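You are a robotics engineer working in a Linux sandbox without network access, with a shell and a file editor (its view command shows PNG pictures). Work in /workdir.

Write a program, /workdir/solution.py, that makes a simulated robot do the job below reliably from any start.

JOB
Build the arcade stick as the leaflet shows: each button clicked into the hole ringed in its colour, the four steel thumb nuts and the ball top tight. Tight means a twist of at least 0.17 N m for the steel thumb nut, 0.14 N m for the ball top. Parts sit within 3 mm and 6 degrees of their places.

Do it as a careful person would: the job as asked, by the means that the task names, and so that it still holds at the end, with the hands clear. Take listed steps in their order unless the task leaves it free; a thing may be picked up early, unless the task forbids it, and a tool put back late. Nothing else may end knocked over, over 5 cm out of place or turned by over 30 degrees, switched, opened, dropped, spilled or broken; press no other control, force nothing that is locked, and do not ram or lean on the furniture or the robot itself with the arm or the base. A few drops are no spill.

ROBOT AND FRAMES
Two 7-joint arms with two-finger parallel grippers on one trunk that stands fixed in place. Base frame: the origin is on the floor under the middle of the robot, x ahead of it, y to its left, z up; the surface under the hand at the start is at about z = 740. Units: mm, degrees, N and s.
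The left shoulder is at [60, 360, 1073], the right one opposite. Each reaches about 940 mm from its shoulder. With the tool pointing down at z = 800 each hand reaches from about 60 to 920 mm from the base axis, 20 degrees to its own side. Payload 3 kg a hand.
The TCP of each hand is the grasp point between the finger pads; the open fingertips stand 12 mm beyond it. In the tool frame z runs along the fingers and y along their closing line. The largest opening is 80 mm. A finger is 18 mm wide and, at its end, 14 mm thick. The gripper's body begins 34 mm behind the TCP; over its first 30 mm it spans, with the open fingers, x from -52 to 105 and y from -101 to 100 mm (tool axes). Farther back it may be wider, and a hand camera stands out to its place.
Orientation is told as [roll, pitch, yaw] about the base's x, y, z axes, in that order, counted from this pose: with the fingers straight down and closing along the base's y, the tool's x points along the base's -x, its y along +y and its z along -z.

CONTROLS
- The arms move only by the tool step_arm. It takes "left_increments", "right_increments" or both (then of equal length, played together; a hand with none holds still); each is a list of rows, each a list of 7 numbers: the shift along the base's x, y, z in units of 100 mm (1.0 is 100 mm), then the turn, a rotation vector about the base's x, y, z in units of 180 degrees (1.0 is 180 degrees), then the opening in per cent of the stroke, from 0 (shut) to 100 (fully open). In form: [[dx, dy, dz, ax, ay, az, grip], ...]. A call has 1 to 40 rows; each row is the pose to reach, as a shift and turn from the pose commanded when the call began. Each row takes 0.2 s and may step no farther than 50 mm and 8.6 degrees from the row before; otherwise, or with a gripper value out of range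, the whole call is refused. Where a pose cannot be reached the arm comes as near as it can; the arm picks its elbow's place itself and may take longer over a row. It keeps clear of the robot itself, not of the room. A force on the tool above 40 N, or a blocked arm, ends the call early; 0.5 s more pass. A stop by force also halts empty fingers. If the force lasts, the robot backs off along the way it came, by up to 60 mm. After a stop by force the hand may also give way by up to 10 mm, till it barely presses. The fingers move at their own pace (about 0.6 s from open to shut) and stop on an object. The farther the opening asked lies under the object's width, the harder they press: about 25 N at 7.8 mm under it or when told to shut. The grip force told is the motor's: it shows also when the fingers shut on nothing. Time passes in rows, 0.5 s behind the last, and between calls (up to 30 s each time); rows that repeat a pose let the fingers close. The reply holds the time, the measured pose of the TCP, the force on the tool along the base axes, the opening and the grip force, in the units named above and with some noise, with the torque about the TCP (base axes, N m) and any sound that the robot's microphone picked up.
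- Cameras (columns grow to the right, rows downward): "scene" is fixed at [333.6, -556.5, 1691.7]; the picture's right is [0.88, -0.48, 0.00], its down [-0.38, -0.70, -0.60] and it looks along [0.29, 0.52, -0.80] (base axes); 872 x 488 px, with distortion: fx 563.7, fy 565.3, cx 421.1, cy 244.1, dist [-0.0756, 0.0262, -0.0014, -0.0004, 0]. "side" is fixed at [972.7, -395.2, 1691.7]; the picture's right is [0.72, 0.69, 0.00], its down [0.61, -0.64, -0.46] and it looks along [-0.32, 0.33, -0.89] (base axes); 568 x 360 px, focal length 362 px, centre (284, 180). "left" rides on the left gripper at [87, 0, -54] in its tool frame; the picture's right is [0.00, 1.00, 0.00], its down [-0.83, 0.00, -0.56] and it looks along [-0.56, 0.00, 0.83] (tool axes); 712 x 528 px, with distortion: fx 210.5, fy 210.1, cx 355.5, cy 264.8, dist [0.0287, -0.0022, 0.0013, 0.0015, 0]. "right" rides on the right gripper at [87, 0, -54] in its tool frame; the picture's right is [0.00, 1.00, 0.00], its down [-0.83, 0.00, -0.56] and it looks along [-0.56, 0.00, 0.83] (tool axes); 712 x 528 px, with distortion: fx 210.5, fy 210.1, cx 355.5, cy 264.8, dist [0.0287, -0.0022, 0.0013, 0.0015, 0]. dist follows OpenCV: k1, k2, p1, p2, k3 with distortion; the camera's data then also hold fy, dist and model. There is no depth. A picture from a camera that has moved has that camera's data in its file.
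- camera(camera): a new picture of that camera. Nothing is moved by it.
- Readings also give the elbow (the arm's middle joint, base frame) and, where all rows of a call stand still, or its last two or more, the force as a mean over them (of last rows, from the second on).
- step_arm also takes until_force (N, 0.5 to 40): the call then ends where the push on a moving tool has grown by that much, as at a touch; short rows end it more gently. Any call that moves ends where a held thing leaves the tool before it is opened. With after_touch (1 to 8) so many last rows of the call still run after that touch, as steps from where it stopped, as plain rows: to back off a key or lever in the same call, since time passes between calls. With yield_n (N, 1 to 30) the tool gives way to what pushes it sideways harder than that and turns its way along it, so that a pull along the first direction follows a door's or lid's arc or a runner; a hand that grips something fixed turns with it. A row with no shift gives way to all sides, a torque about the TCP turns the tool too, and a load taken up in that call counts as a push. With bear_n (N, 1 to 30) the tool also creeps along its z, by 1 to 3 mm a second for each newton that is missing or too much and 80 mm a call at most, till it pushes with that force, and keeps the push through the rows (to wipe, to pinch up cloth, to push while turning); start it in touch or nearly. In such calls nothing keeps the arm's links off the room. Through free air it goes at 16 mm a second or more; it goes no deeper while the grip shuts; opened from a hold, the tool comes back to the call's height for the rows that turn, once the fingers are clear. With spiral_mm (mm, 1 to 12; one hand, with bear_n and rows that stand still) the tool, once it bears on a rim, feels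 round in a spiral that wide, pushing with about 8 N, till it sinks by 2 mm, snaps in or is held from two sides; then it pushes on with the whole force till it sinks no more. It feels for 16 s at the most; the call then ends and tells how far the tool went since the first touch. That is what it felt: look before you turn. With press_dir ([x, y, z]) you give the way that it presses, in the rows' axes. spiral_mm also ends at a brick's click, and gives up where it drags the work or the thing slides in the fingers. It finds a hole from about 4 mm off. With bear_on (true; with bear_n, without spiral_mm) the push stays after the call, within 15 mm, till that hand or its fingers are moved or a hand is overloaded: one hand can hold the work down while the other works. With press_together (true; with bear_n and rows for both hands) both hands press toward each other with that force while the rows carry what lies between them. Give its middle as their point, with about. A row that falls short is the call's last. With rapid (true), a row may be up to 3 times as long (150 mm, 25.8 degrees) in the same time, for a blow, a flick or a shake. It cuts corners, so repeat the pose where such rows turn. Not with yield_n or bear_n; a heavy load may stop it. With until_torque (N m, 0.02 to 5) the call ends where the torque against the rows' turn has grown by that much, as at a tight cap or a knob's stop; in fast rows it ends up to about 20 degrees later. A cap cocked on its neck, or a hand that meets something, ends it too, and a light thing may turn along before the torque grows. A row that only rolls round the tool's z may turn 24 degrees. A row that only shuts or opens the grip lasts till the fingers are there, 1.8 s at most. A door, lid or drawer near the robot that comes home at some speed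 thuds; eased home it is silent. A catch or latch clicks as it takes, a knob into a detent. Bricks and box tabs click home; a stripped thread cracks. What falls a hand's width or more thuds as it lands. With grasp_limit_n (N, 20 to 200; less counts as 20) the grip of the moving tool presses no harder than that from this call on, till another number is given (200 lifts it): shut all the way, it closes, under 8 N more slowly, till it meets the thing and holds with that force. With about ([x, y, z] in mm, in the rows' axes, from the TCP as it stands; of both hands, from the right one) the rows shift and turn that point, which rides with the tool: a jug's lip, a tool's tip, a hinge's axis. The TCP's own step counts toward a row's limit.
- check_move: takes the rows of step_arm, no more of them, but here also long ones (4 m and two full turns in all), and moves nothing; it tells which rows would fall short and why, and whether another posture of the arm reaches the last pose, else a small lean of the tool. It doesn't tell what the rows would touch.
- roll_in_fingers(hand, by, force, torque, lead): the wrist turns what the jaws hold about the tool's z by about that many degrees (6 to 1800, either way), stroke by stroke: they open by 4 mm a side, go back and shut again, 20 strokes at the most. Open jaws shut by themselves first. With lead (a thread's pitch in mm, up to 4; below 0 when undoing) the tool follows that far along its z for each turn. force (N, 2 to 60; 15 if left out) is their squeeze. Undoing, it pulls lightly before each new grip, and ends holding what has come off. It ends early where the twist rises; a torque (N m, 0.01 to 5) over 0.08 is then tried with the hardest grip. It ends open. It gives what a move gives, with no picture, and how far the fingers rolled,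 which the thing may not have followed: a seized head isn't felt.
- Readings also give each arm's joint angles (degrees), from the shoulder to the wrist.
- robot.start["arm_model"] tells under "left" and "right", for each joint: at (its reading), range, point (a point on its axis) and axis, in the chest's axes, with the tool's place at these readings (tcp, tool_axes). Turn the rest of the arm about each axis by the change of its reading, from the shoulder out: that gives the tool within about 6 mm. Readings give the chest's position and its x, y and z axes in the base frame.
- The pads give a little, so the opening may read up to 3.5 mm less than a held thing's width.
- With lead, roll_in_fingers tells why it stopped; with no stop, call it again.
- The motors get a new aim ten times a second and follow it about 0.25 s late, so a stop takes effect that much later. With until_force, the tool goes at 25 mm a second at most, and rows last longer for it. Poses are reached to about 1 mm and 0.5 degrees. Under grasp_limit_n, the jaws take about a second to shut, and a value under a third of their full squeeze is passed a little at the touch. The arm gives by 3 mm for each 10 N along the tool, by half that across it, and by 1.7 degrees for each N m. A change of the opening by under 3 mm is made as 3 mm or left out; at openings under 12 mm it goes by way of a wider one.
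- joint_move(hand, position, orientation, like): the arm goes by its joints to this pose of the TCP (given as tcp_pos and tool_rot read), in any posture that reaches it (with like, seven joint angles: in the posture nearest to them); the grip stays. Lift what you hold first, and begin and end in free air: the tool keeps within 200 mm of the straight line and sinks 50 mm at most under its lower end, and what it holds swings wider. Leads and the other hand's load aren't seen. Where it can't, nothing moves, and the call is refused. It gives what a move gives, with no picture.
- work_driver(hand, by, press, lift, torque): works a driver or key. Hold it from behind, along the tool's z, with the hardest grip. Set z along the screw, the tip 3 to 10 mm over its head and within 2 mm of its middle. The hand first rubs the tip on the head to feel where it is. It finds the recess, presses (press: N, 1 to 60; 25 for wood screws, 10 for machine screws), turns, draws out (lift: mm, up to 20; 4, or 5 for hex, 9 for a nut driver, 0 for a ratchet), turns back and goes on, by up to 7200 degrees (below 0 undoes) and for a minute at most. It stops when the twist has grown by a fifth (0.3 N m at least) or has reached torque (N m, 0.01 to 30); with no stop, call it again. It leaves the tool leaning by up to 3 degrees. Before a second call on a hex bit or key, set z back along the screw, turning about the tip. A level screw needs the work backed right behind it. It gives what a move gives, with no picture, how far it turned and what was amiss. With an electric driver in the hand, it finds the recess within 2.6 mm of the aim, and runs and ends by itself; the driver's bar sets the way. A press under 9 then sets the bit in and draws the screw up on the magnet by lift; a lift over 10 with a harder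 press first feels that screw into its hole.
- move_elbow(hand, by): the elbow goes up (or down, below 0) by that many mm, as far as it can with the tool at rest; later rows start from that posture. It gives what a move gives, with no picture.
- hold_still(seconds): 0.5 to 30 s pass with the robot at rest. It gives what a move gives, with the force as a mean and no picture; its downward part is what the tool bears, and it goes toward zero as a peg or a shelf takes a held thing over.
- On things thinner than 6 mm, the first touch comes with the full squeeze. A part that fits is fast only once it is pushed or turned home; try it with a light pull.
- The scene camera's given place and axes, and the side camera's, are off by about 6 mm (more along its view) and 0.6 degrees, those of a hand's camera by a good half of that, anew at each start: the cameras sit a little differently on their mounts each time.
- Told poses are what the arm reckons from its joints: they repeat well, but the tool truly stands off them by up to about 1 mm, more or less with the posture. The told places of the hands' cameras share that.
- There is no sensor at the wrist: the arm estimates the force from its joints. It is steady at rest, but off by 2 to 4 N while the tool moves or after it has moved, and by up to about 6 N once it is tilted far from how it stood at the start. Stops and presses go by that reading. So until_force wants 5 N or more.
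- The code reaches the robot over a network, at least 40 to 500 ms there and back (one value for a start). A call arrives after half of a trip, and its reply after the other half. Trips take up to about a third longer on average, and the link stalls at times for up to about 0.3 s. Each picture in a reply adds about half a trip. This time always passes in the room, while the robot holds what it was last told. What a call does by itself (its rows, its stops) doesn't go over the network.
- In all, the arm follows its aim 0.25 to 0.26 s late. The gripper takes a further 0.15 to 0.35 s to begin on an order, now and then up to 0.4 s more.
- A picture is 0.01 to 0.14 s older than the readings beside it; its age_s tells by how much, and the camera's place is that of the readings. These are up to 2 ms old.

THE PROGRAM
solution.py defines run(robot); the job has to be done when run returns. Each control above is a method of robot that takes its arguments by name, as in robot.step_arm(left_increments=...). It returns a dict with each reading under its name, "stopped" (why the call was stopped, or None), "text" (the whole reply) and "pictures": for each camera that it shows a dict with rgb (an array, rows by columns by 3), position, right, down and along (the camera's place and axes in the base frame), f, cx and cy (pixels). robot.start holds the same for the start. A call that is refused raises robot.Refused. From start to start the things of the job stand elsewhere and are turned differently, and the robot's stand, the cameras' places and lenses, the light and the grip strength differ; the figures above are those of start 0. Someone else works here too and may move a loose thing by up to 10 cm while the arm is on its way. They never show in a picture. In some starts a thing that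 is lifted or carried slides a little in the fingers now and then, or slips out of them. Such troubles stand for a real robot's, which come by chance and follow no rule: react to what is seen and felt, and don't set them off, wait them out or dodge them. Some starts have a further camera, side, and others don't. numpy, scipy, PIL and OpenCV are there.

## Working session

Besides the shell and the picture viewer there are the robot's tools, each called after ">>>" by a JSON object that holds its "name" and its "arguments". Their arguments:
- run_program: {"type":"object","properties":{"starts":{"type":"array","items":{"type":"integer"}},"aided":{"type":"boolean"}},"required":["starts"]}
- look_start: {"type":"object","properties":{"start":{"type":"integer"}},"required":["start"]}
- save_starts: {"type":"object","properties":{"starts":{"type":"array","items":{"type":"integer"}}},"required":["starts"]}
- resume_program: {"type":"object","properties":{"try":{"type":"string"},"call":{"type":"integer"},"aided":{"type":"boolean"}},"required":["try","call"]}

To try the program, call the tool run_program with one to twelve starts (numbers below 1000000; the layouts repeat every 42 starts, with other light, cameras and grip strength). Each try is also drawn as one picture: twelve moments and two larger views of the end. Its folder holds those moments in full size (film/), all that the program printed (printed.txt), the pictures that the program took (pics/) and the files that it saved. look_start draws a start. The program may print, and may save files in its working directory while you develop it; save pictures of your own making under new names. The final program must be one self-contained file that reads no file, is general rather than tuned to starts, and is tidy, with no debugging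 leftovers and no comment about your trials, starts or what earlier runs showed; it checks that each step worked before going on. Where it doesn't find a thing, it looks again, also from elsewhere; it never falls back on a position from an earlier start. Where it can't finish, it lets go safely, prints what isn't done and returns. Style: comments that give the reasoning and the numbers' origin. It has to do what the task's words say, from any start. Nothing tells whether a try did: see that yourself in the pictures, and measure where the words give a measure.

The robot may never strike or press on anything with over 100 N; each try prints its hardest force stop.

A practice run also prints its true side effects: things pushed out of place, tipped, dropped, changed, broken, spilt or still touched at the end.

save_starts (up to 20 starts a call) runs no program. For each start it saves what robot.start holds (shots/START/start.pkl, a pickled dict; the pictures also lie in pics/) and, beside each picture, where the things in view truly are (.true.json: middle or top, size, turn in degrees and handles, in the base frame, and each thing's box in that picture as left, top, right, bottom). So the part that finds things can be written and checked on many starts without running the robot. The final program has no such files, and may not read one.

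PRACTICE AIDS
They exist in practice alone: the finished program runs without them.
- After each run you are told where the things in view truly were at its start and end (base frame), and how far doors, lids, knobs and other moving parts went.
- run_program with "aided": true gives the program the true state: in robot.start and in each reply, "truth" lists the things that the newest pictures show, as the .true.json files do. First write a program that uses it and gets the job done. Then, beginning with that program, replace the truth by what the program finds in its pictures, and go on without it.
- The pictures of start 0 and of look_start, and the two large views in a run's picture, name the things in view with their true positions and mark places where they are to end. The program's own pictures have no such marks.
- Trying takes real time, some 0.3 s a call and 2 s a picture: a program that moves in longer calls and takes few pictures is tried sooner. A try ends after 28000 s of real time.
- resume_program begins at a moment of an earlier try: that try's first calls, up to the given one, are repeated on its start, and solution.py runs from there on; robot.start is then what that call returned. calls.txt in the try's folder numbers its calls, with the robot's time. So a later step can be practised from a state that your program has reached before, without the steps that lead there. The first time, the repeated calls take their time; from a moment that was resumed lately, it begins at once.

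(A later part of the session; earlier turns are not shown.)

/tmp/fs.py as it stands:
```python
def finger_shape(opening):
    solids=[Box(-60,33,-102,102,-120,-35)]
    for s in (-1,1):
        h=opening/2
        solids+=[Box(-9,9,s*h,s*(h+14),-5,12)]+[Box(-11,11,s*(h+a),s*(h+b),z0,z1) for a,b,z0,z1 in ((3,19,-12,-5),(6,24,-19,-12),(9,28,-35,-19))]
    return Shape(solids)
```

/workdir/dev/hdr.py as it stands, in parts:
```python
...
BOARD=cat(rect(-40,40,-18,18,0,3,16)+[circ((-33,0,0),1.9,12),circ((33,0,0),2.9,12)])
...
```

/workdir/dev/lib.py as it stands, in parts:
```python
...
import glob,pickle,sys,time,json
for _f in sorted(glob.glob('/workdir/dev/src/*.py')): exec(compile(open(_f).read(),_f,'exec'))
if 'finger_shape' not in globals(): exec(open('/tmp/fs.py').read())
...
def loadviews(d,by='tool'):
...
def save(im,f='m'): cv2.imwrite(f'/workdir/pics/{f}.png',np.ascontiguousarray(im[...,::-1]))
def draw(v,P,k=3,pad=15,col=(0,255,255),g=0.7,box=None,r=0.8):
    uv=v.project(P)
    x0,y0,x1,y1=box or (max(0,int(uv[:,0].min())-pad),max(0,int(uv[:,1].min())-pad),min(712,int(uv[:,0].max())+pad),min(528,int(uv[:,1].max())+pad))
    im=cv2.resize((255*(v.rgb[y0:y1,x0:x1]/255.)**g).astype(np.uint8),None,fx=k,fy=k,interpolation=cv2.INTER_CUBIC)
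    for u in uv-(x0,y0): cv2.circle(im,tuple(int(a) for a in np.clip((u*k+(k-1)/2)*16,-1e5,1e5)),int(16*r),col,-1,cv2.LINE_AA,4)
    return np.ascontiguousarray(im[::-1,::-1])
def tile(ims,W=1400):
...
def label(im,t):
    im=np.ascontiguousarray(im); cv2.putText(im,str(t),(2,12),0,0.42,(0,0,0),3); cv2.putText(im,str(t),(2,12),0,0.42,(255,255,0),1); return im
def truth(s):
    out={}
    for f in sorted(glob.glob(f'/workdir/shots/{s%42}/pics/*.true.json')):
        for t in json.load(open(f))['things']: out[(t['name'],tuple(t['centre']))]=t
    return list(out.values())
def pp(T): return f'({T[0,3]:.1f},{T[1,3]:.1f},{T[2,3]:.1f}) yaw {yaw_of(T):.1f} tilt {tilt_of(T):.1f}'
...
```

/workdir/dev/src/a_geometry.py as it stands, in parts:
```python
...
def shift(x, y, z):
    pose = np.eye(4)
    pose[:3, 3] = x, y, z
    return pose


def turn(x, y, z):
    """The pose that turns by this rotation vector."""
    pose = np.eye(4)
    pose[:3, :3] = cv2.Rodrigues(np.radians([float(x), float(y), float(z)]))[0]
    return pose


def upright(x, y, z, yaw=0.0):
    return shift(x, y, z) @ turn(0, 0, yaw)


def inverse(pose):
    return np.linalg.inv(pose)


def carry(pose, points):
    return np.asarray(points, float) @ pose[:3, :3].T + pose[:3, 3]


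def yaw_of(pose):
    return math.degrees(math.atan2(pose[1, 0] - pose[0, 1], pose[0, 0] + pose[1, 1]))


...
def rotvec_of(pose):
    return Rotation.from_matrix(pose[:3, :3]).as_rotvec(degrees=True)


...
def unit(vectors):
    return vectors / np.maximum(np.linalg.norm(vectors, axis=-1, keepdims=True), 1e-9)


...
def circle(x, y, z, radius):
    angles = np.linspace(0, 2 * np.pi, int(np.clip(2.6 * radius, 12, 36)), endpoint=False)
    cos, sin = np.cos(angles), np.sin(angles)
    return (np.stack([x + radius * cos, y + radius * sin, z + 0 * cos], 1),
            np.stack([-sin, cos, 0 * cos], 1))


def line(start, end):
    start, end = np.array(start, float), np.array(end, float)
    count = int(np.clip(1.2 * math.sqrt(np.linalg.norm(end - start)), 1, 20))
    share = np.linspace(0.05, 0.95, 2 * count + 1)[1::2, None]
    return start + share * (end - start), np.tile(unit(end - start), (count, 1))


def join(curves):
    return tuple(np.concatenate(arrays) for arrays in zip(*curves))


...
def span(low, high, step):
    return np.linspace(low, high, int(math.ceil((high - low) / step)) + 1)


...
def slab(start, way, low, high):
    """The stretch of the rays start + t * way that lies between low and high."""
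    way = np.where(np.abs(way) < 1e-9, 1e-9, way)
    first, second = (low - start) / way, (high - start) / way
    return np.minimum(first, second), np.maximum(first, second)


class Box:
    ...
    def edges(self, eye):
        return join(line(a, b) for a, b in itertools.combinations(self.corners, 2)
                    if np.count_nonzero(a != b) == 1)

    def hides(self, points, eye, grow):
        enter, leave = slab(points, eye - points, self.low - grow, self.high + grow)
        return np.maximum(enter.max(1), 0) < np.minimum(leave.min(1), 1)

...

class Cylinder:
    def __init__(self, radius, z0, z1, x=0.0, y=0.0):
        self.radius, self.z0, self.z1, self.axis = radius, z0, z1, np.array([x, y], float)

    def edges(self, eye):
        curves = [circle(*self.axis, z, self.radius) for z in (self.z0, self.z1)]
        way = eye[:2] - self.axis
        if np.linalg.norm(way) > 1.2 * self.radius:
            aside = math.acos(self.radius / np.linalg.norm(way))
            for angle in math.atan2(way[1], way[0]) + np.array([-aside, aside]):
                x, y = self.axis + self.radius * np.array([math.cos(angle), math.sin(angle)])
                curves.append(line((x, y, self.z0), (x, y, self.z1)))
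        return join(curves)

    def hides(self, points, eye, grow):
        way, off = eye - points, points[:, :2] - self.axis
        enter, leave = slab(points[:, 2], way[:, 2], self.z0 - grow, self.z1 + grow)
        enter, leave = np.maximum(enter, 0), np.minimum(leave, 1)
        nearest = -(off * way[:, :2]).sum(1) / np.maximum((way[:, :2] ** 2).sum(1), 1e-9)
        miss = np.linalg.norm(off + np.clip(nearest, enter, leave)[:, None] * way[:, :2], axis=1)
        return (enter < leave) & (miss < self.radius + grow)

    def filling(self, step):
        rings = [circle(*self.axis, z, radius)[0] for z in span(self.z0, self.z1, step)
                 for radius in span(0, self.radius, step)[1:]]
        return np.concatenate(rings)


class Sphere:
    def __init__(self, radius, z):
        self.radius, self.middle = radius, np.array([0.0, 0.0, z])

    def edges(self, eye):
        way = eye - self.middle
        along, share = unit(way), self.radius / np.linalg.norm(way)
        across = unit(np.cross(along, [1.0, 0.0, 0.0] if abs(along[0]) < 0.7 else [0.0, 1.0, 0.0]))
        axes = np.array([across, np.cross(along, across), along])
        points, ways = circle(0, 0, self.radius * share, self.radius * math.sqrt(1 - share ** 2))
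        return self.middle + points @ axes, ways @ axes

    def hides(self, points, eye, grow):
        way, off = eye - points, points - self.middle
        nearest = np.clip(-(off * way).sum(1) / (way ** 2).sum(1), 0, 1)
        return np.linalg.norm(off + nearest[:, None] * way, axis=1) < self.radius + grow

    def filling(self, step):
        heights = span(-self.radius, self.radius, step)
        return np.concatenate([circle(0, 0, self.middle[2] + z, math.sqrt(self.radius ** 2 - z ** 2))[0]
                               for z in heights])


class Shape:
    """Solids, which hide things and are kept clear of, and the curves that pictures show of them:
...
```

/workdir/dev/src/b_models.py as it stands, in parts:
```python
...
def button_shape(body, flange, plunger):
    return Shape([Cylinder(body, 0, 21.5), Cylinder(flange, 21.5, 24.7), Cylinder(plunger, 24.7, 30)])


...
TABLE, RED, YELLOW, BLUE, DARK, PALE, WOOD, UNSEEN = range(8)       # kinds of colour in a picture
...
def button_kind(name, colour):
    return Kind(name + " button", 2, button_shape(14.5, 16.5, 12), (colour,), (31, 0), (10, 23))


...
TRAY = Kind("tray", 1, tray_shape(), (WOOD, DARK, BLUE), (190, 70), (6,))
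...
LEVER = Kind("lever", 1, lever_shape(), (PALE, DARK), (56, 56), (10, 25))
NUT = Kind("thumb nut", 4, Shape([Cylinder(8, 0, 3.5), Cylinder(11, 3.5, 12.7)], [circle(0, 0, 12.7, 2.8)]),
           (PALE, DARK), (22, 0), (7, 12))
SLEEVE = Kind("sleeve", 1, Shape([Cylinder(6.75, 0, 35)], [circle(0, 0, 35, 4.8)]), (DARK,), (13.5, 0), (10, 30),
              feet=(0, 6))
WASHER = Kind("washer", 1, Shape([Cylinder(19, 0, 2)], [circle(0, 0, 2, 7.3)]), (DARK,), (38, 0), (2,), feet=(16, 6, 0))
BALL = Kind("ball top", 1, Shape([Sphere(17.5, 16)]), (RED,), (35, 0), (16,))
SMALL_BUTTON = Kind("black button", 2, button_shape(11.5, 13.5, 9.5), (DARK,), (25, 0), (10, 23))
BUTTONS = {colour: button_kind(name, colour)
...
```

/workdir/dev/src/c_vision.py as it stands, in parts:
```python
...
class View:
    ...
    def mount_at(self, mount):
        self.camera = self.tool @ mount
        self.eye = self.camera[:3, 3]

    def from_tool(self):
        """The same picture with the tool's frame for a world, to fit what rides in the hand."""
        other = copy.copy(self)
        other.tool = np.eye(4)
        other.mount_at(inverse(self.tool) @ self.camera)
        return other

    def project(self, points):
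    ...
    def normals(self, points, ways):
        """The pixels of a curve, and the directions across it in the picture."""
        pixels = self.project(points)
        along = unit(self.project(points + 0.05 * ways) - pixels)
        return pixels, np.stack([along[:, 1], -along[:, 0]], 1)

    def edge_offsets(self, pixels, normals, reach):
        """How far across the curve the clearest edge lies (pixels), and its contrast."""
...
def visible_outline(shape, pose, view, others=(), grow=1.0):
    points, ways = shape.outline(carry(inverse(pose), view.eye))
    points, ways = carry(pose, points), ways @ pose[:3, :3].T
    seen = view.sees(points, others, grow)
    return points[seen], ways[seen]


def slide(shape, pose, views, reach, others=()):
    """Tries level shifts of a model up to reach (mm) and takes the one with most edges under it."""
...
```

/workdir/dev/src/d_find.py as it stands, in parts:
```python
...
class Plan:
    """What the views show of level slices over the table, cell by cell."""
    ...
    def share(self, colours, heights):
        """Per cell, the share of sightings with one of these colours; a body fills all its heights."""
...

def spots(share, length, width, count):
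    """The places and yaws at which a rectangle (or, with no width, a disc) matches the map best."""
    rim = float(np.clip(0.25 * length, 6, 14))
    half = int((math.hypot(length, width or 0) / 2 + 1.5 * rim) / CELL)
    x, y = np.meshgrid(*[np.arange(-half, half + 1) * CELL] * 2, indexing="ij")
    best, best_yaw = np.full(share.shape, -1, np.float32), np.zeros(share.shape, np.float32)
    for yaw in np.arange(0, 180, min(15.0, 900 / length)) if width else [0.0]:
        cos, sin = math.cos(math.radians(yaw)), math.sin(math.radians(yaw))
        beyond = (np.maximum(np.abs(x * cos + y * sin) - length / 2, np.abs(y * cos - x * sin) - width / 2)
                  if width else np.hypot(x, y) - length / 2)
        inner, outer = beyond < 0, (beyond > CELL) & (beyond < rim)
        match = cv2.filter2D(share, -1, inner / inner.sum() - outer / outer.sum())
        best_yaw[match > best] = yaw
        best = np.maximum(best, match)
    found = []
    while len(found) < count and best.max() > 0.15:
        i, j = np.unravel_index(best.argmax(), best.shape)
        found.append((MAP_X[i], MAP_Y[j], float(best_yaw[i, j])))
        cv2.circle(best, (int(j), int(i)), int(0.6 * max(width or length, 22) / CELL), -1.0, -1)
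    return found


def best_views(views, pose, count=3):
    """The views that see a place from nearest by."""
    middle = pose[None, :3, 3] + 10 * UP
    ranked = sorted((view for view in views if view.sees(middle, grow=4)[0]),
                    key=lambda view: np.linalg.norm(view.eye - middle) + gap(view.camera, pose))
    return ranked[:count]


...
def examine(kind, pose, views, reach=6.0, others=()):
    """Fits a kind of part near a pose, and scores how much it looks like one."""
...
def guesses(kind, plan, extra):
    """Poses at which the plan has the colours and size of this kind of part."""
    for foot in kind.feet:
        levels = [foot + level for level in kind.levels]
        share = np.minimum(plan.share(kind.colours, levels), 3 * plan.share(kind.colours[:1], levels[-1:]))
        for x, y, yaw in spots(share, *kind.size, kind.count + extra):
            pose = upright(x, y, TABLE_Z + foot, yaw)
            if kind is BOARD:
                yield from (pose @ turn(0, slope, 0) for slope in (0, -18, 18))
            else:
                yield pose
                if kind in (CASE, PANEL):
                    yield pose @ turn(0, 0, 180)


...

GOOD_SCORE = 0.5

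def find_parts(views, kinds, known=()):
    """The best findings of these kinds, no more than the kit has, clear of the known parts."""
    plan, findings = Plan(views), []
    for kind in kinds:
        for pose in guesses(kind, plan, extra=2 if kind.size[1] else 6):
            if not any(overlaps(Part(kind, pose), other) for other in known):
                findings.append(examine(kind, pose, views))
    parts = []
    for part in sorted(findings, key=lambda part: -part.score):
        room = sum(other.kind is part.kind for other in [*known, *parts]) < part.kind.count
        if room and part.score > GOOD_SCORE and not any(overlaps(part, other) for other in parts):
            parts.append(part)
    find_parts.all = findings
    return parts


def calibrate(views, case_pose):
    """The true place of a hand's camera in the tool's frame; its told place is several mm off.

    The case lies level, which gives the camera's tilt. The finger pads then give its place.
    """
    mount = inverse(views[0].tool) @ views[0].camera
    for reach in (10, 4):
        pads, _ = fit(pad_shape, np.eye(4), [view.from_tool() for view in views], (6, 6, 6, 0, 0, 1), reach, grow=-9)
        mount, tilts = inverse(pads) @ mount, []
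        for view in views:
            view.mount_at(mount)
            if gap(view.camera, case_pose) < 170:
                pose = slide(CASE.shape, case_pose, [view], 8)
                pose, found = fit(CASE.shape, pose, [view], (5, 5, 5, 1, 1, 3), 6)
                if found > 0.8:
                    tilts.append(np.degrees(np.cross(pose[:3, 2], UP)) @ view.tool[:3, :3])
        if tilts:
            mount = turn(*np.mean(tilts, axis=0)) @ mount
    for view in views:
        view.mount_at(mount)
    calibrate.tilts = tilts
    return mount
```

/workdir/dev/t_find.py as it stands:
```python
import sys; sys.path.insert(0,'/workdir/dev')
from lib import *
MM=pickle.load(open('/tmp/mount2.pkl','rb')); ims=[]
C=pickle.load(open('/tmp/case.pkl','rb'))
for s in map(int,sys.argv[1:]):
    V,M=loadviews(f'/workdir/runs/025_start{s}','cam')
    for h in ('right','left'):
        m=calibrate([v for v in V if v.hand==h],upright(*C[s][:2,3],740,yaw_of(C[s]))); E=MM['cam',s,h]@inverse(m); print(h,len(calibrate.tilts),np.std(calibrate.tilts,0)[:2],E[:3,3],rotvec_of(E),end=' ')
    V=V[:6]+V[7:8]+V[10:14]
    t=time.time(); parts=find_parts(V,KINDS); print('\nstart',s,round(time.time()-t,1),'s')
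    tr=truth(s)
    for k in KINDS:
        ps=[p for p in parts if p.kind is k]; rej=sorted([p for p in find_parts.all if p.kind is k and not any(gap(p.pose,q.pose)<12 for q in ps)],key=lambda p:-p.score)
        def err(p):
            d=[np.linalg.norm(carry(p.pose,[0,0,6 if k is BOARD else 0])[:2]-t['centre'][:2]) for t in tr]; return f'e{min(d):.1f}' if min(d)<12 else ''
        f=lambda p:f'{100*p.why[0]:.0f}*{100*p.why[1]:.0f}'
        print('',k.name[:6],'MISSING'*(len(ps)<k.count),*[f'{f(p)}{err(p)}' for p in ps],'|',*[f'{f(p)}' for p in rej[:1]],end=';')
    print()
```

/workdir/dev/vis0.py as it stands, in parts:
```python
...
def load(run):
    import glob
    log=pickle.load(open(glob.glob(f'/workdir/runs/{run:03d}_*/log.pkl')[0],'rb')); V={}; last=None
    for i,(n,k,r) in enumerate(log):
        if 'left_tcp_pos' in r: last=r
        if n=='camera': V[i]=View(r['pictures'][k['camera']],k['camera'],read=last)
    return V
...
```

View /workdir/pics/m.png

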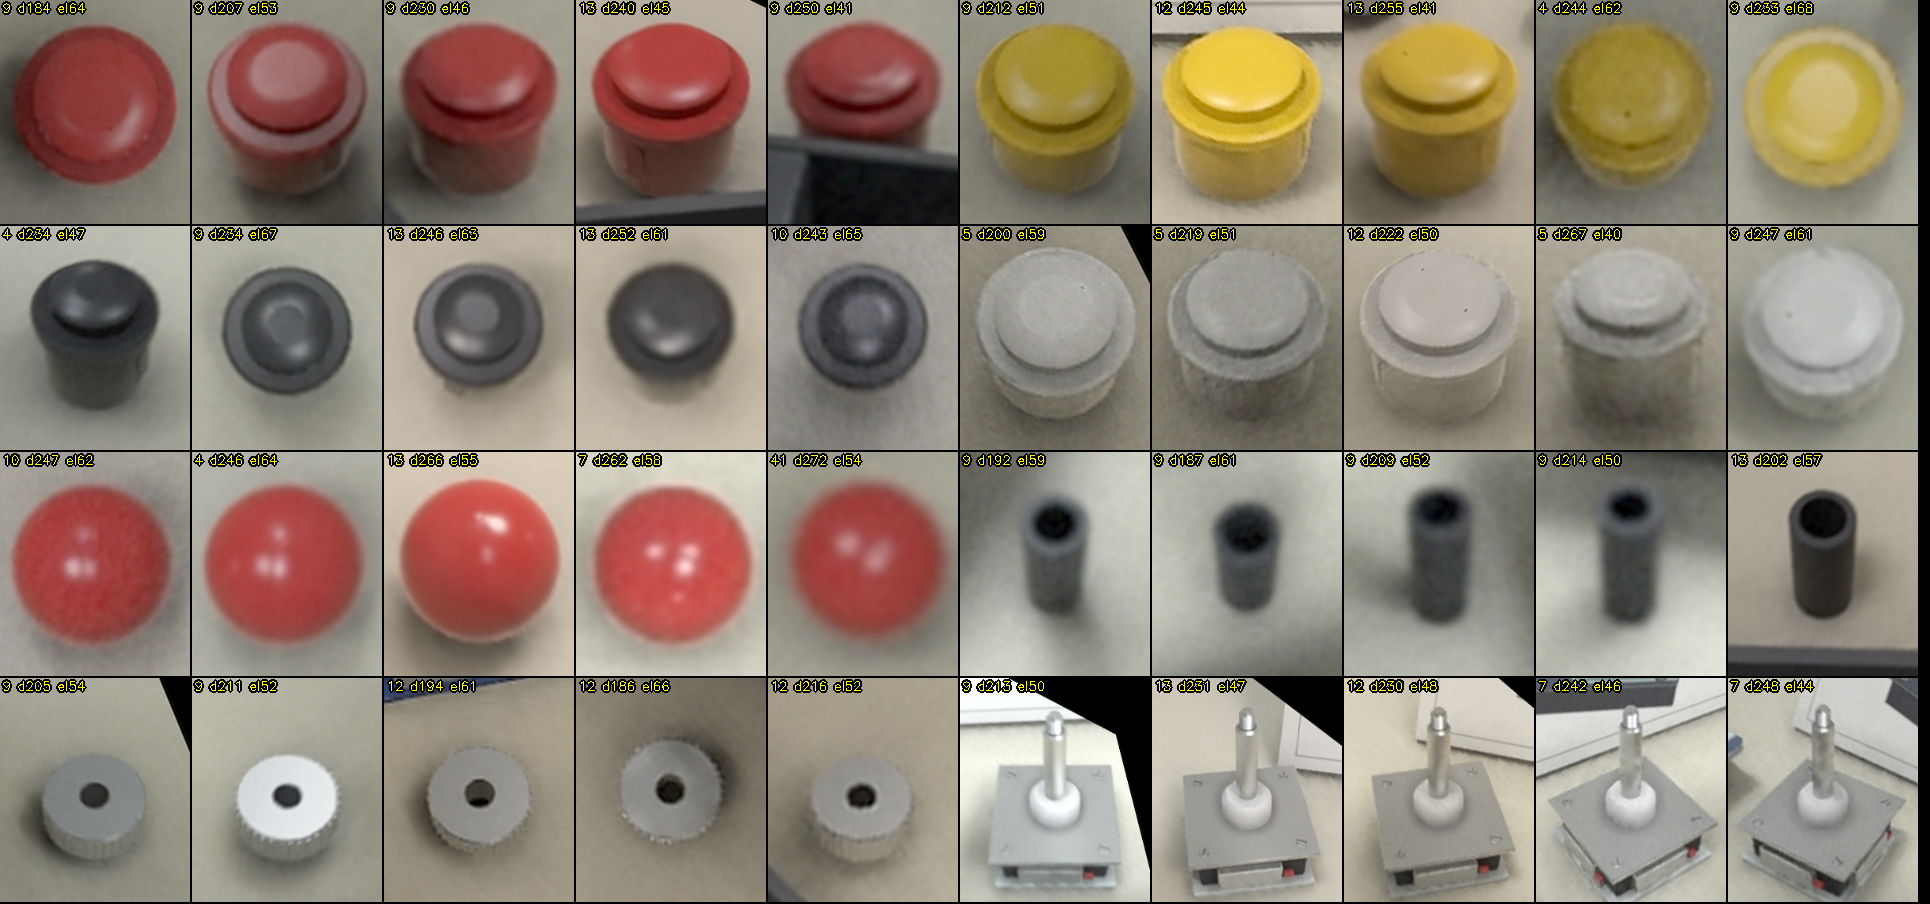

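```bash
cd /workdir/dev && cat > /tmp/c.py <<'E'
import sys; sys.path.insert(0,'/workdir/dev')
from lib import *
keep=pickle.load(open('/tmp/keep.pkl','rb'))
def study(names,mk,g,sil):
  for it in range(4):
    rows={}; sh=mk(g); qs=[]
    for s,n,T,v,d,el in keep:
        if n not in names: continue
        v.image=cv2.GaussianBlur(v.rgb.astype(np.float32),(0,0),0.6)
        T,q=fit(sh,T,[v],(1,1,.5,.1,.1,1),2); qs.append(q); eye=carry(inverse(T),v.eye)
        for k,(r,z) in g.items():
            P,W=circle(0,0,z,r) if k not in sil else sil[k](r,z,eye)
            ok=~sh.hides(P,eye,-0.15); P,W=P[ok],W[ok]
            if not len(P): continue
            Q=carry(T,P); px,nr=v.normals(Q,W); off,c=v.edge_offsets(px,nr,2.0)
            rad=unit(P*[1,1,0]) if k!='ball' else unit(P-[0,0,z]); J=np.stack([((v.project(Q+0.1*a)-px)*nr).sum(1)/0.1 for a in (rad,UP)],1)
            rows.setdefault(k,[]).append(np.c_[J,off,c])
        v.image=None
    out=[]
    for k in g:
        A=np.concatenate(rows[k]); n=len(A); A=A[A[:,3]>6]; x=np.zeros(2)
        for _ in range(10):
            w=1/(1+((A[:,2]-A[:,:2]@x)/0.5)**2); x=np.linalg.solve(A[:,:2].T@(w[:,None]*A[:,:2])+np.diag([.1,3]),A[:,:2].T@(w*A[:,2]))
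        g[k]=(g[k][0]+x[0],g[k][1]+x[1]*(k not in sil)); out.append(f'{k}: r{g[k][0]:.2f} z{g[k][1]:.2f} in{np.sum(abs(A[:,2]-A[:,:2]@x)<0.8)/n:.2f} c{np.median(A[:,3]):.0f}')
  print(names,np.median(qs).round(2),*out,sep='\n    ')
def side(z0,z1): return lambda r,z,eye: tuple(a[2*len(circle(0,0,0,r)[0]):] for a in Cylinder(r,z0,z1).edges(eye)) if np.hypot(*eye[:2])>25 else (np.zeros((0,3)),)*2
def btn(g): return Shape([Cylinder(g['bot'][0],g['bot'][1],21.5),Cylinder(min(g['f0'][0],g['f1'][0]),g['f0'][1],g['f1'][1]),Cylinder(g['p1'][0],g['f1'][1],g['p1'][1])],[circle(0,0,z,r) for k,(r,z) in g.items() if k!='side'],[])
study(('red button','yellow button','blue button'),btn,dict(bot=(13.5,1),f0=(16.5,21.5),f1=(16.5,24.5),p0=(12,24.7),p1=(12,28.3),side=(14.5,0)),{'side':side(3,20)})
study(('black button',),btn,dict(bot=(10.5,1),f0=(13.5,21.5),f1=(13.5,24.5),p0=(9.5,24.7),p1=(9.5,28.3),side=(11.5,0)),{'side':side(3,20)})
study(('ball top',),lambda g:Shape([Sphere(g['ball'][0],16)]),dict(ball=(17.3,16)),{'ball':lambda r,z,eye:Sphere(r,z).edges(eye)})
study(('sleeve',),lambda g:Shape([Cylinder(g['side'][0],0,35)],[circle(0,0,35,g['hole'][0])]),dict(bot=(6.75,0),top=(6.75,35),hole=(4.8,35),side=(6.75,0)),{'side':side(3,32)})
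study(('thumb nut',),lambda g:Shape([Cylinder(8,0,3.5),Cylinder(g['top'][0],3.5,12.7)],[circle(0,0,12.7,g['hole'][0])]),dict(bot=(11,3.5),top=(11,12.7),hole=(2.8,12.7),side=(11,0)),{'side':side(4,12)})
E
python3 /tmp/c.py
```

```text
Traceback (most recent call last):
  File "/tmp/c.py", line 28, in <module>
    study(('red button','yellow button','blue button'),btn,dict(bot=(13.5,1),f0=(16.5,21.5),f1=(16.5,24.5),p0=(12,24.7),p1=(12,28.3),side=(14.5,0)),{'side':side(3,20)})
    ~~~~~^^^^^^^^^^^^^^^^^^^^^^^^^^^^^^^^^^^^^^^^^^^^^^^^^^^^^^^^^^^^^^^^^^^^^^^^^^^^^^^^^^^^^^^^^^^^^^^^^^^^^^^^^^^^^^^^^^^^^^^^^^^^^^^^^^^^^^^^^^^^^^^^^^^^^^^^^^^^^^^
  File "/tmp/c.py", line 21, in study
    A=np.concatenate(rows[k]); n=len(A); A=A[A[:,3]>6]; x=np.zeros(2)
                     ~~~~^^^
KeyError: 'p0'
```

```bash
cd /workdir/dev && sed -i 's/p0=(12,24.7),//; s/p0=(9.5,24.7),//' /tmp/c.py && python3 /tmp/c.py
```

```text
('red button', 'yellow button', 'blue button')
    0.79
    bot: r13.13 z0.93 in0.66 c19
    f0: r16.52 z23.64 in0.79 c25
    f1: r16.49 z23.79 in0.82 c31
    p1: r12.29 z29.07 in0.68 c31
    side: r13.92 z0.00 in0.81 c27
('black button',)
    0.84
    bot: r9.86 z0.88 in0.69 c27
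    f0: r13.48 z22.53 in0.91 c50
    f1: r13.62 z24.02 in0.93 c57
    p1: r9.37 z28.88 in0.59 c33
    side: r11.50 z0.00 in0.88 c37
('ball top',)
    1.0
    ball: r16.76 z16.00 in0.97 c37
('sleeve',)
    0.72
    bot: r6.52 z0.16 in0.89 c46
    top: r6.58 z34.30 in0.63 c41
    hole: r4.64 z35.21 in0.67 c38
    side: r6.52 z0.00 in0.90 c59Traceback (most recent call last):
  File "/tmp/c.py", line 32, in <module>
    study(('thumb nut',),lambda g:Shape([Cylinder(8,0,3.5),Cylinder(g['top'][0],3.5,12.7)],[circle(0,0,12.7,g['hole'][0])]),dict(bot=(11,3.5),top=(11,12.7),hole=(2.8,12.7),side=(11,0)),{'side':side(4,12)})
    ~~~~~^^^^^^^^^^^^^^^^^^^^^^^^^^^^^^^^^^^^^^^^^^^^^^^^^^^^^^^^^^^^^^^^^^^^^^^^^^^^^^^^^^^^^^^^^^^^^^^^^^^^^^^^^^^^^^^^^^^^^^^^^^^^^^^^^^^^^^^^^^^^^^^^^^^^^^^^^^^^^^^^^^^^^^^^^^^^^^^^^^^^^^^^^^^^^^^^^^^^
  File "/tmp/c.py", line 21, in study
    A=np.concatenate(rows[k]); n=len(A); A=A[A[:,3]>6]; x=np.zeros(2)
                     ~~~~^^^
KeyError: 'side'
```

```bash
cd /workdir/dev && python3 - <<'E'
s=open('src/a_geometry.py').read()
a=s.index('class Cylinder:'); b=s.index('class Sphere:')
s=s[:a]+'''class Cylinder:
    """An upright cylinder; its radius may be smaller by taper at the bottom."""

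    def __init__(self, radius, z0, z1, x=0.0, y=0.0, taper=0.0):
        self.radius, self.foot, self.z0, self.z1 = radius, radius - taper, z0, z1
        self.axis = np.array([x, y], float)

    def edges(self, eye):
        curves = [circle(*self.axis, self.z0, self.foot), circle(*self.axis, self.z1, self.radius)]
        way = eye[:2] - self.axis
        if np.linalg.norm(way) > 1.2 * self.radius:
            aside = math.acos(self.radius / np.linalg.norm(way))
            for angle in math.atan2(way[1], way[0]) + np.array([-aside, aside]):
                out = np.array([math.cos(angle), math.sin(angle)])
                curves.append(line((*self.axis + self.foot * out, self.z0), (*self.axis + self.radius * out, self.z1)))
        return join(curves)

    def hides(self, points, eye, grow):
        way, off = eye - points, points[:, :2] - self.axis
        enter, leave = slab(points[:, 2], way[:, 2], self.z0 - grow, self.z1 + grow)
        enter, leave = np.maximum(enter, 0), np.minimum(leave, 1)
        nearest = -(off * way[:, :2]).sum(1) / np.maximum((way[:, :2] ** 2).sum(1), 1e-9)
        miss = np.linalg.norm(off + np.clip(nearest, enter, leave)[:, None] * way[:, :2], axis=1)
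        return (enter < leave) & (miss < self.foot + grow)

    def filling(self, step):
        rings = [circle(*self.axis, z, radius)[0] for z in span(self.z0, self.z1, step)
                 for radius in span(0, self.radius, step)[1:]]
        return np.concatenate(rings)


'''+s[b:]
open('src/a_geometry.py','w').write(s)
s=open('src/b_models.py').read()
s=s.replace('''    return Shape([Cylinder(body, 0, 21.5), Cylinder(flange, 21.5, 24.7), Cylinder(plunger, 24.7, 30)])''','''    """Body, flange and plunger, with their rounded rims where pictures show them; the top is at 30."""
    return Shape([Cylinder(body, 0.9, 22.6, taper=1.5), Cylinder(flange, 22.6, 24), Cylinder(plunger, 24, 29)])''')
s=s.replace("button_shape(14.5, 16.5, 12)","button_shape(14.6, 16.5, 12.2)").replace("button_shape(11.5, 13.5, 9.5)","button_shape(11.6, 13.5, 9.4)")
s=s.replace("Sphere(17.5, 16)]), (RED,), (35, 0)","Sphere(16.85, 16)]), (RED,), (34, 0)").replace("Cylinder(6.75, 0, 35)], [circle(0, 0, 35, 4.8)]","Cylinder(6.6, 0, 34.8)], [circle(0, 0, 34.8, 4.7)]")
open('src/b_models.py','w').write(s)
s=open('src/d_find.py').read()
s=s.replace('''def spots(share, length, width, count):
    """The places and yaws at which a rectangle (or, with no width, a disc) matches the map best."""''','''def spots(share, ground, length, width, count):
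    """The places and yaws at which a rectangle (with no width: a disc) is filled in the map
    share, and has the map ground around it."""''')
s=s.replace("        match = cv2.filter2D(share, -1, inner / inner.sum() - outer / outer.sum())\n","        match = cv2.filter2D(share, -1, inner / inner.sum()) + cv2.filter2D(ground, -1, outer / outer.sum()) - 1\n")
s=s.replace("        for x, y, yaw in spots(share, *kind.size","        ground = np.max([plan.share((TABLE, WOOD)[:1 if kind is TRAY else 2], [level]) for level in levels], axis=0)\n        for x, y, yaw in spots(share, ground, *kind.size")
s=s.replace("findings.append(examine(kind, pose, views))","findings.append(examine(kind, pose, views, 4 + kind.size[0] / 25))")
s=s.replace("GOOD_SCORE = 0.5","GOOD_SCORE = 0.4")
open('src/d_find.py','w').write(s)
s=open('t_find.py').read()
s=s.replace("; print(h,len(calibrate.tilts),np.std(calibrate.tilts,0)[:2],E[:3,3],rotvec_of(E),end=' ')","")
s=s.replace("print('\\nstart',s,round(time.time()-t,1),'s')","print('start',s,round(time.time()-t,1),'s',end='')")
open('t_find.py','w').write(s)
E
python3 t_find.py 4 5 7 9 10 12 13 41
```

```text
start 4 15.8 s case  92*68 | 53*42; panel  96*89e0.6 | 31*68; tray  67*96 | 52*83; board  86*100e0.7 | 27*48; lever  78*86e1.6 | 20*62; red bu  81*95e1.3 78*95e0.6 | 29*85; yellow  86*87 76*93e1.3 | 36*40; blue b  75*92e1.7 77*81e1.3 |; white   80*83e0.6 80*76e1.0 | 37*55; black   72*84 67*87 | 26*49; ball t  100*98 | 47*96; thumb   86*84e1.4 84*78e0.9 80*75e0.8 57*82e2.2 | 35*71; sleeve  90*79e1.5 | 38*84; washer MISSING | 39*60;
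start 5 15.6 s case MISSING | 58*48; panel  94*84e0.4 | 22*66; tray  79*91 | 48*71; board  89*100e1.4 | 68*83; lever  72*77e0.6 | 17*72; red bu  87*99e1.4 86*98e1.6 | 45*93; yellow  80*92 78*91e1.6 | 39*0; blue b  86*91e1.2 84*83e1.1 | 49*39; white   83*89e1.1 87*73e1.1 | 24*65; black   78*92 77*89 | 39*52; ball t  100*100 | 61*98; thumb   85*86e1.0 82*90e1.2 90*81e1.2 77*91e1.2 | 38*68; sleeve  83*92e0.9 | 40*79; washer  86*65e1.1 | 45*66;
start 7 16.4 s case  98*67 | 56*43; panel  98*86e0.2 | 29*65; tray  67*96 | 60*80; board MISSING | 42*64; lever  75*78e0.4 | 16*63; red bu  73*95e1.3 59*95e0.6 | 31*90; yellow  87*91e1.4 83*93 | 29*42; blue b  81*91e1.8 78*87e0.9 | 50*48; white   73*86e1.1 87*54e1.5 | 31*60; black   79*84 74*80 | 42*45; ball t  100*99 | 69*94; thumb   81*87e0.4 86*75e0.9 77*74e0.7 81*62e0.6 | 56*62; sleeve  79*82e2.0 | 46*67; washer  79*73e0.4 | 51*79;
start 9 15.8 s case  91*69 | 49*42; panel  50*88e1.7 | 27*68; tray  60*94 | 38*75; board  67*98e2.0 | 25*53; lever MISSING | 47*78; red bu  85*92e0.4 82*96e1.3 | 43*89; yellow  85*85e0.1 86*60 | 36*41; blue b  81*90e1.9 79*77e1.8 |; white   85*72e1.5 81*71e1.8 | 40*51; black  MISSING 73*83 | 40*82; ball t  100*98 | 61*95; thumb   82*81e1.3 80*79e0.5 78*72e1.5 62*78e2.7 | 36*69; sleeve  69*85e1.8 | 37*82; washer  84*73e1.0 | 39*61;
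start 10 16.1 s case  90*64 | 51*44; panel  95*82e0.5 | 27*71; tray  52*90 | 33*74; board MISSING | 33*60; lever  72*80e0.2 | 19*58; red bu  87*96e2.1 76*95e0.9 | 38*83; yellow  87*87 77*89e0.5 | 38*52; blue b  75*89e0.2 72*89e1.9 | 48*53; white   87*72e2.6 71*87e2.1 | 27*57; black   82*88 75*85 | 23*62; ball t  100*98 | 64*93; thumb   89*81e3.1 84*84e2.1 78*75e1.5 79*74e2.5 | 41*76; sleeve  66*92e0.4 | 38*81; washer  77*63e1.5 | 51*54;
start 12 15.5 s case  98*70 | 52*44; panel  84*89e0.4 | 25*67; tray  69*97 | 40*74; board  100*100e1.2 | 35*46; lever  80*75e1.1 | 11*53; red bu  87*96e2.4 65*83e0.7 | 38*90; yellow  91*92 83*91e0.2 | 42*39; blue b  82*87e0.8 58*82e1.9 |; white   81*78e1.3 89*61e2.5 | 36*59; black   77*89 66*80 | 29*62; ball t  100*99 | 53*82; thumb   85*84e1.1 78*89e1.0 82*82e2.2 76*73e1.7 | 38*70; sleeve  83*91e2.9 | 38*77; washer  80*73e0.7 | 41*55;
start 13 15.5 s case  96*69 | 53*42; panel  88*92e0.6 | 26*65; tray  62*97 | 42*81; board  75*99e0.3 | 35*56; lever  79*72e1.4 | 13*66; red bu  85*97e0.9 82*96e0.5 | 23*93; yellow  85*92 78*91e0.9 | 32*39; blue b  83*89e0.9 80*86e0.1 |; white   79*76e0.6 68*71e0.5 | 41*54; black   74*85 74*84 | 22*57; ball t  100*99 | 58*94; thumb   85*89e1.2 87*87e0.3 82*85e0.5 79*83e1.1 | 44*82; sleeve  83*92e1.0 | 32*68; washer  81*69e0.9 | 45*59;
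start 41 14.8 s case  88*66 | 54*41; panel  83*88e1.7 | 36*66; tray  59*96 | 40*79; board  79*100e1.5 | 43*87; lever  65*66e1.5 | 16*61; red bu  79*95e1.5 75*94e1.7 | 42*87; yellow MISSING 77*83 | 37*77; blue b  69*88e1.3 70*84e0.2 | 41*51; white   79*85e1.3 74*75e0.9 | 29*57; black   70*78 65*83 | 24*59; ball t  94*99 | 50*96; thumb   84*89e1.2 70*84e1.4 76*74e1.2 66*64e1.3 | 46*62; sleeve  68*86e1.9 | 38*80; washer  73*62e1.1 | 48*61;
```

```bash
cd /workdir/dev && python3 - <<'E'
s=open('src/d_find.py').read()
a=s.index('def calibrate(')
s=s[:a]+'''def calibrate(views, case_pose):
    """The true place of a hand's camera in the tool's frame; its told place is several mm off.

    The finger pads give its place. The case gives its turn, since the case lies level and
    has to turn up at one spot from wherever it is seen.
    """
    mount = inverse(views[0].tool) @ views[0].camera
    for reach, swing in ((10, 1), (3, 0), (3, 0)):
        pads, _ = fit(pad_shape, np.eye(4), [view.from_tool() for view in views], (6, 6, 6, 0, 0, swing), reach, grow=-9)
        mount, tilts, places, levers = inverse(pads) @ mount, [], [], []
        for view in views:
            view.mount_at(mount)
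            if gap(view.camera, case_pose) < 260:
                pose = slide(CASE.shape, case_pose, [view], 8)
                pose, found = fit(CASE.shape, pose, [view], (5, 5, 5, 1, 1, 3), 6)
                if found > 0.8:
                    tilts.append(np.degrees(np.cross(pose[:3, 2], UP)) @ view.tool[:3, :3])
                    places.append(pose[:2, 3])
                    levers.append(np.cross(UP, pose[:3, 3] - view.tool[:3, 3])[:2])
        if tilts:
            places, levers = places - np.mean(places, axis=0), levers - np.mean(levers, axis=0)
            swing = np.sum(places * levers) / (np.sum(levers ** 2) + 90 ** 2)     # weighed against the pads' word
            mount = turn(*np.mean(tilts, axis=0) + [0, 0, math.degrees(swing)]) @ mount
    for view in views:
        view.mount_at(mount)
    calibrate.tilts = tilts, places
    return mount
'''
open('src/d_find.py','w').write(s)
E
cat > /tmp/c.py <<'E'
import sys; sys.path.insert(0,'/workdir/dev')
from lib import *
import lib
C=pickle.load(open('/tmp/case.pkl','rb')); ims=[]
for s,kinds in ((5,[CASE]),(7,[BOARD]),(10,[BOARD]),(9,[LEVER,SMALL_BUTTON]),(41,[BUTTONS[YELLOW]]),(4,[]),(12,[])):
    V,M=loadviews(f'/workdir/runs/025_start{s}','cam')
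    for h in ('right','left'): m=calibrate([v for v in V if v.hand==h],upright(*C[s][:2,3],740,yaw_of(C[s]))); print(s,h,len(calibrate.tilts[0]),np.std(calibrate.tilts[0],0)[:2] if len(calibrate.tilts[0]) else '',np.std(calibrate.tilts[1],0))
    V=V[:6]+V[7:8]+V[10:14]
    for k in kinds:
        find_parts(V,[k]); A=sorted(find_parts.all,key=lambda p:-p.score); print(s,k.name,[(pp(p.pose),np.round(p.why,2)) for p in A[:3]],[pp(g) for g in list(guesses(k,Plan(V),0))[:4]])
        p=A[k.count-1]
        for v in best_views(V,p.pose):
            P=visible_outline(p.shape,p.pose,v)[0]; uv=v.project(P); kk=max(1,int(200/(np.ptp(uv,axis=0).max()+20))); ims.append(label(draw(v,P,kk,20,(255,0,255)),s))
save(tile(ims))
E
python3 /tmp/c.py
```

```text
5 right 6 [0.16 0.11] [0.48 0.52]
5 left 1 [0. 0.] [0. 0.]
5 case [('(635.9,-89.3,740.3) yaw 90.3 tilt 0.0', array([0.58, 0.47])), ('(645.5,0.9,740.3) yaw 90.2 tilt 0.1', array([0.39, 0.69])), ('(645.3,99.6,739.7) yaw 90.2 tilt 0.0', array([0.31, 0.64]))] ['(646.0,2.0,740.0) yaw 90.0 tilt 0.0', '(646.0,2.0,740.0) yaw -90.0 tilt 0.0']
7 right 6 [0.11 0.18] [0.52 0.44]
7 left 1 [0. 0.] [0. 0.]
7 board [('(442.4,-381.4,739.1) yaw 107.0 tilt 16.7', array([0.43, 0.64])), ('(443.8,-379.7,744.9) yaw 94.9 tilt 26.7', array([0.4 , 0.58])), ('(445.0,-388.9,742.8) yaw 109.5 tilt 16.6', array([0.3 , 0.68]))] ['(386.0,-148.0,742.0) yaw 90.0 tilt 0.0', '(386.0,-148.0,742.0) yaw 90.0 tilt 18.0', '(386.0,-148.0,742.0) yaw 90.0 tilt 18.0', '(384.0,-154.0,749.0) yaw 90.0 tilt 0.0']
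10 right 6 [0.16 0.17] [0.37 0.36]
10 left 1 [0. 0.] [0. 0.]
10 board [('(434.0,-9.3,740.8) yaw 96.4 tilt 18.9', array([0.4 , 0.59])), ('(718.8,-172.4,737.5) yaw 90.1 tilt 27.4', array([0.39, 0.5 ])), ('(719.7,-170.5,732.1) yaw 91.6 tilt 24.3', array([0.37, 0.5 ]))] ['(436.0,-2.0,742.0) yaw 90.0 tilt 0.0', '(436.0,-2.0,742.0) yaw 90.0 tilt 18.0', '(436.0,-2.0,742.0) yaw 90.0 tilt 18.0', '(434.0,-8.0,749.0) yaw 90.0 tilt 0.0']
9 right 6 [0.11 0.15] [0.31 0.48]
9 left 6 [0.28 0.12] [0.52 1.13]
9 lever [('(737.3,210.0,740.1) yaw -4.1 tilt 0.0', array([0.58, 0.78])), ('(344.0,410.9,740.0) yaw 60.0 tilt 0.0', array([0.  , 0.56])), ('(362.9,448.2,740.0) yaw 45.0 tilt 0.0', array([0.  , 0.54]))] ['(736.0,210.0,740.0) yaw 0.0 tilt 0.0']
9 black button [('(495.3,-129.0,739.2) yaw -0.0 tilt 0.0', array([0.74, 0.81])), ('(602.8,-237.8,739.2) yaw 0.0 tilt 0.0', array([0.7 , 0.85])), ('(729.8,-20.7,740.3) yaw -0.0 tilt 0.0', array([0.39, 0.45]))] ['(494.0,-128.0,740.0) yaw 0.0 tilt 0.0', '(602.0,-238.0,740.0) yaw 0.0 tilt 0.0']
41 right 6 [0.23 0.22] [0.86 0.95]
41 left 1 [0. 0.] [0. 0.]
41 yellow button [('(381.7,-155.0,739.8) yaw 0.0 tilt 0.0', array([0.76, 0.85])), ('(439.2,-188.4,739.8) yaw -0.0 tilt 0.0', array([0.67, 0.78])), ('(381.0,-145.8,739.7) yaw -0.0 tilt 0.0', array([0.3 , 0.58]))] ['(442.0,-190.0,740.0) yaw 0.0 tilt 0.0', '(382.0,-156.0,740.0) yaw 0.0 tilt 0.0']
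4 right 6 [0.25 0.21] [0.31 0.44]
4 left 6 [0.07 0.14] [0.68 0.54]
12 right 6 [0.12 0.25] [0.91 0.74]
12 left 5 [0.11 0.14] [0.17 1.21]
```

View /workdir/pics/m.png

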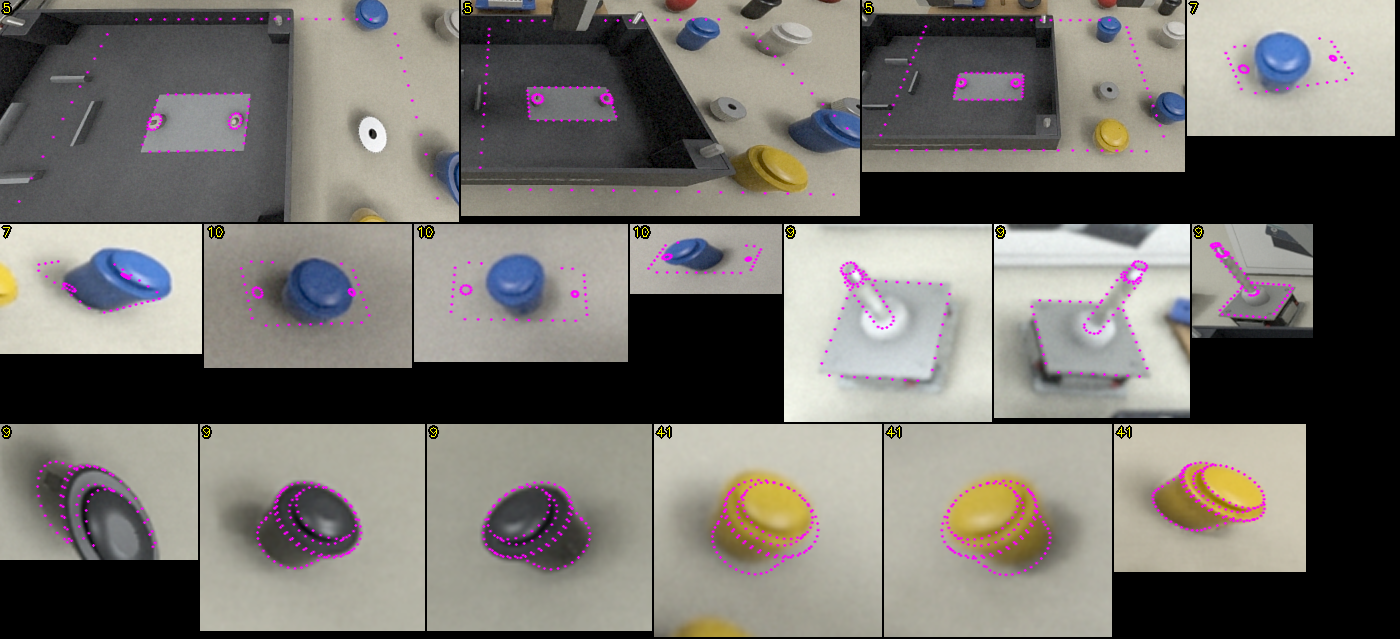

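```bash
cd /workdir/dev && cat > /tmp/c.py <<'E'
import sys; sys.path.insert(0,'/workdir/dev')
from lib import *
import lib
C=pickle.load(open('/tmp/case.pkl','rb')); ims=[]
for s,kinds in ((5,[CASE]),(7,[BOARD]),(10,[BOARD])):
    V,M=loadviews(f'/workdir/runs/025_start{s}','cam')
    for h in ('right','left'): m=calibrate([v for v in V if v.hand==h],upright(*C[s][:2,3],740,yaw_of(C[s])))
    V=V[:6]+V[7:8]+V[10:14]
    if s==5:
        T=upright(646,2,740,-90); vs=best_views(V,T); U=slide(CASE.shape,T,vs,14); print(pp(U)); U,q=fit(CASE.shape,U,vs,(14,14,.5,.1,.1,8),8); print(pp(U),q); p=examine(CASE,T,V,14); print(pp(p.pose),p.why)
        find_parts(V,[CASE]); print([(pp(p.pose),np.round(p.why,2)) for p in find_parts.all])
        continue
    P=Plan(V)
    for z in (4,11,18):
        a=P.share(BOARD.colours,[z]); b=P.share([BLUE],[z]); g=P.share((TABLE,WOOD),[z])
        ims.append(label((np.stack([a,g,b],-1)*255).astype(np.uint8)[200:340,130:430][::-1,::-1].repeat(1,0),f'{s} {z}'))
    t=[t for t in truth(s) if 'board' in t['name']][0]; print(t)
    for v in best_views(V,shift(*t['centre']),3): ims.append(draw(v,np.array([t['centre']]),2,45))
save(tile(ims))
E
python3 /tmp/c.py
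```

```text
(646.0,0.8,740.0) yaw -90.0 tilt 0.0
(645.6,0.9,740.2) yaw -89.7 tilt 0.1 0.8709677419354839
(645.6,0.8,740.2) yaw -89.7 tilt 0.1 (np.float64(0.9152542372881356), np.float64(0.0))
[('(645.5,0.9,740.3) yaw 90.2 tilt 0.1', array([0.39, 0.69])), ('(645.6,0.8,740.2) yaw -89.7 tilt 0.1', array([0.92, 0.  ])), ('(635.9,-89.3,740.3) yaw 90.3 tilt 0.0', array([0.58, 0.47])), ('(645.8,-81.2,739.2) yaw -89.9 tilt 0.0', array([0.29, 0.23])), ('(645.3,99.6,739.7) yaw 90.2 tilt 0.0', array([0.31, 0.64])), ('(647.8,119.0,740.1) yaw -93.0 tilt 0.0', array([0.22, 0.  ]))]
{'name': 'encoder board', 'centre': [744.0, -265.0, 762.0], 'size': [80.0, 36.0, 12.0], 'yaw': -88.0, 'tilt': 2, 'foot_top_z': [755.0, 769.0], 'box': [197, 161, 212, 182]}
{'name': 'encoder board', 'centre': [711.0, 23.0, 757.0], 'size': [80.0, 36.0, 12.0], 'yaw': 93.0, 'tilt': 21, 'foot_top_z': [744.0, 770.0], 'box': [287, 176, 300, 188]}
```

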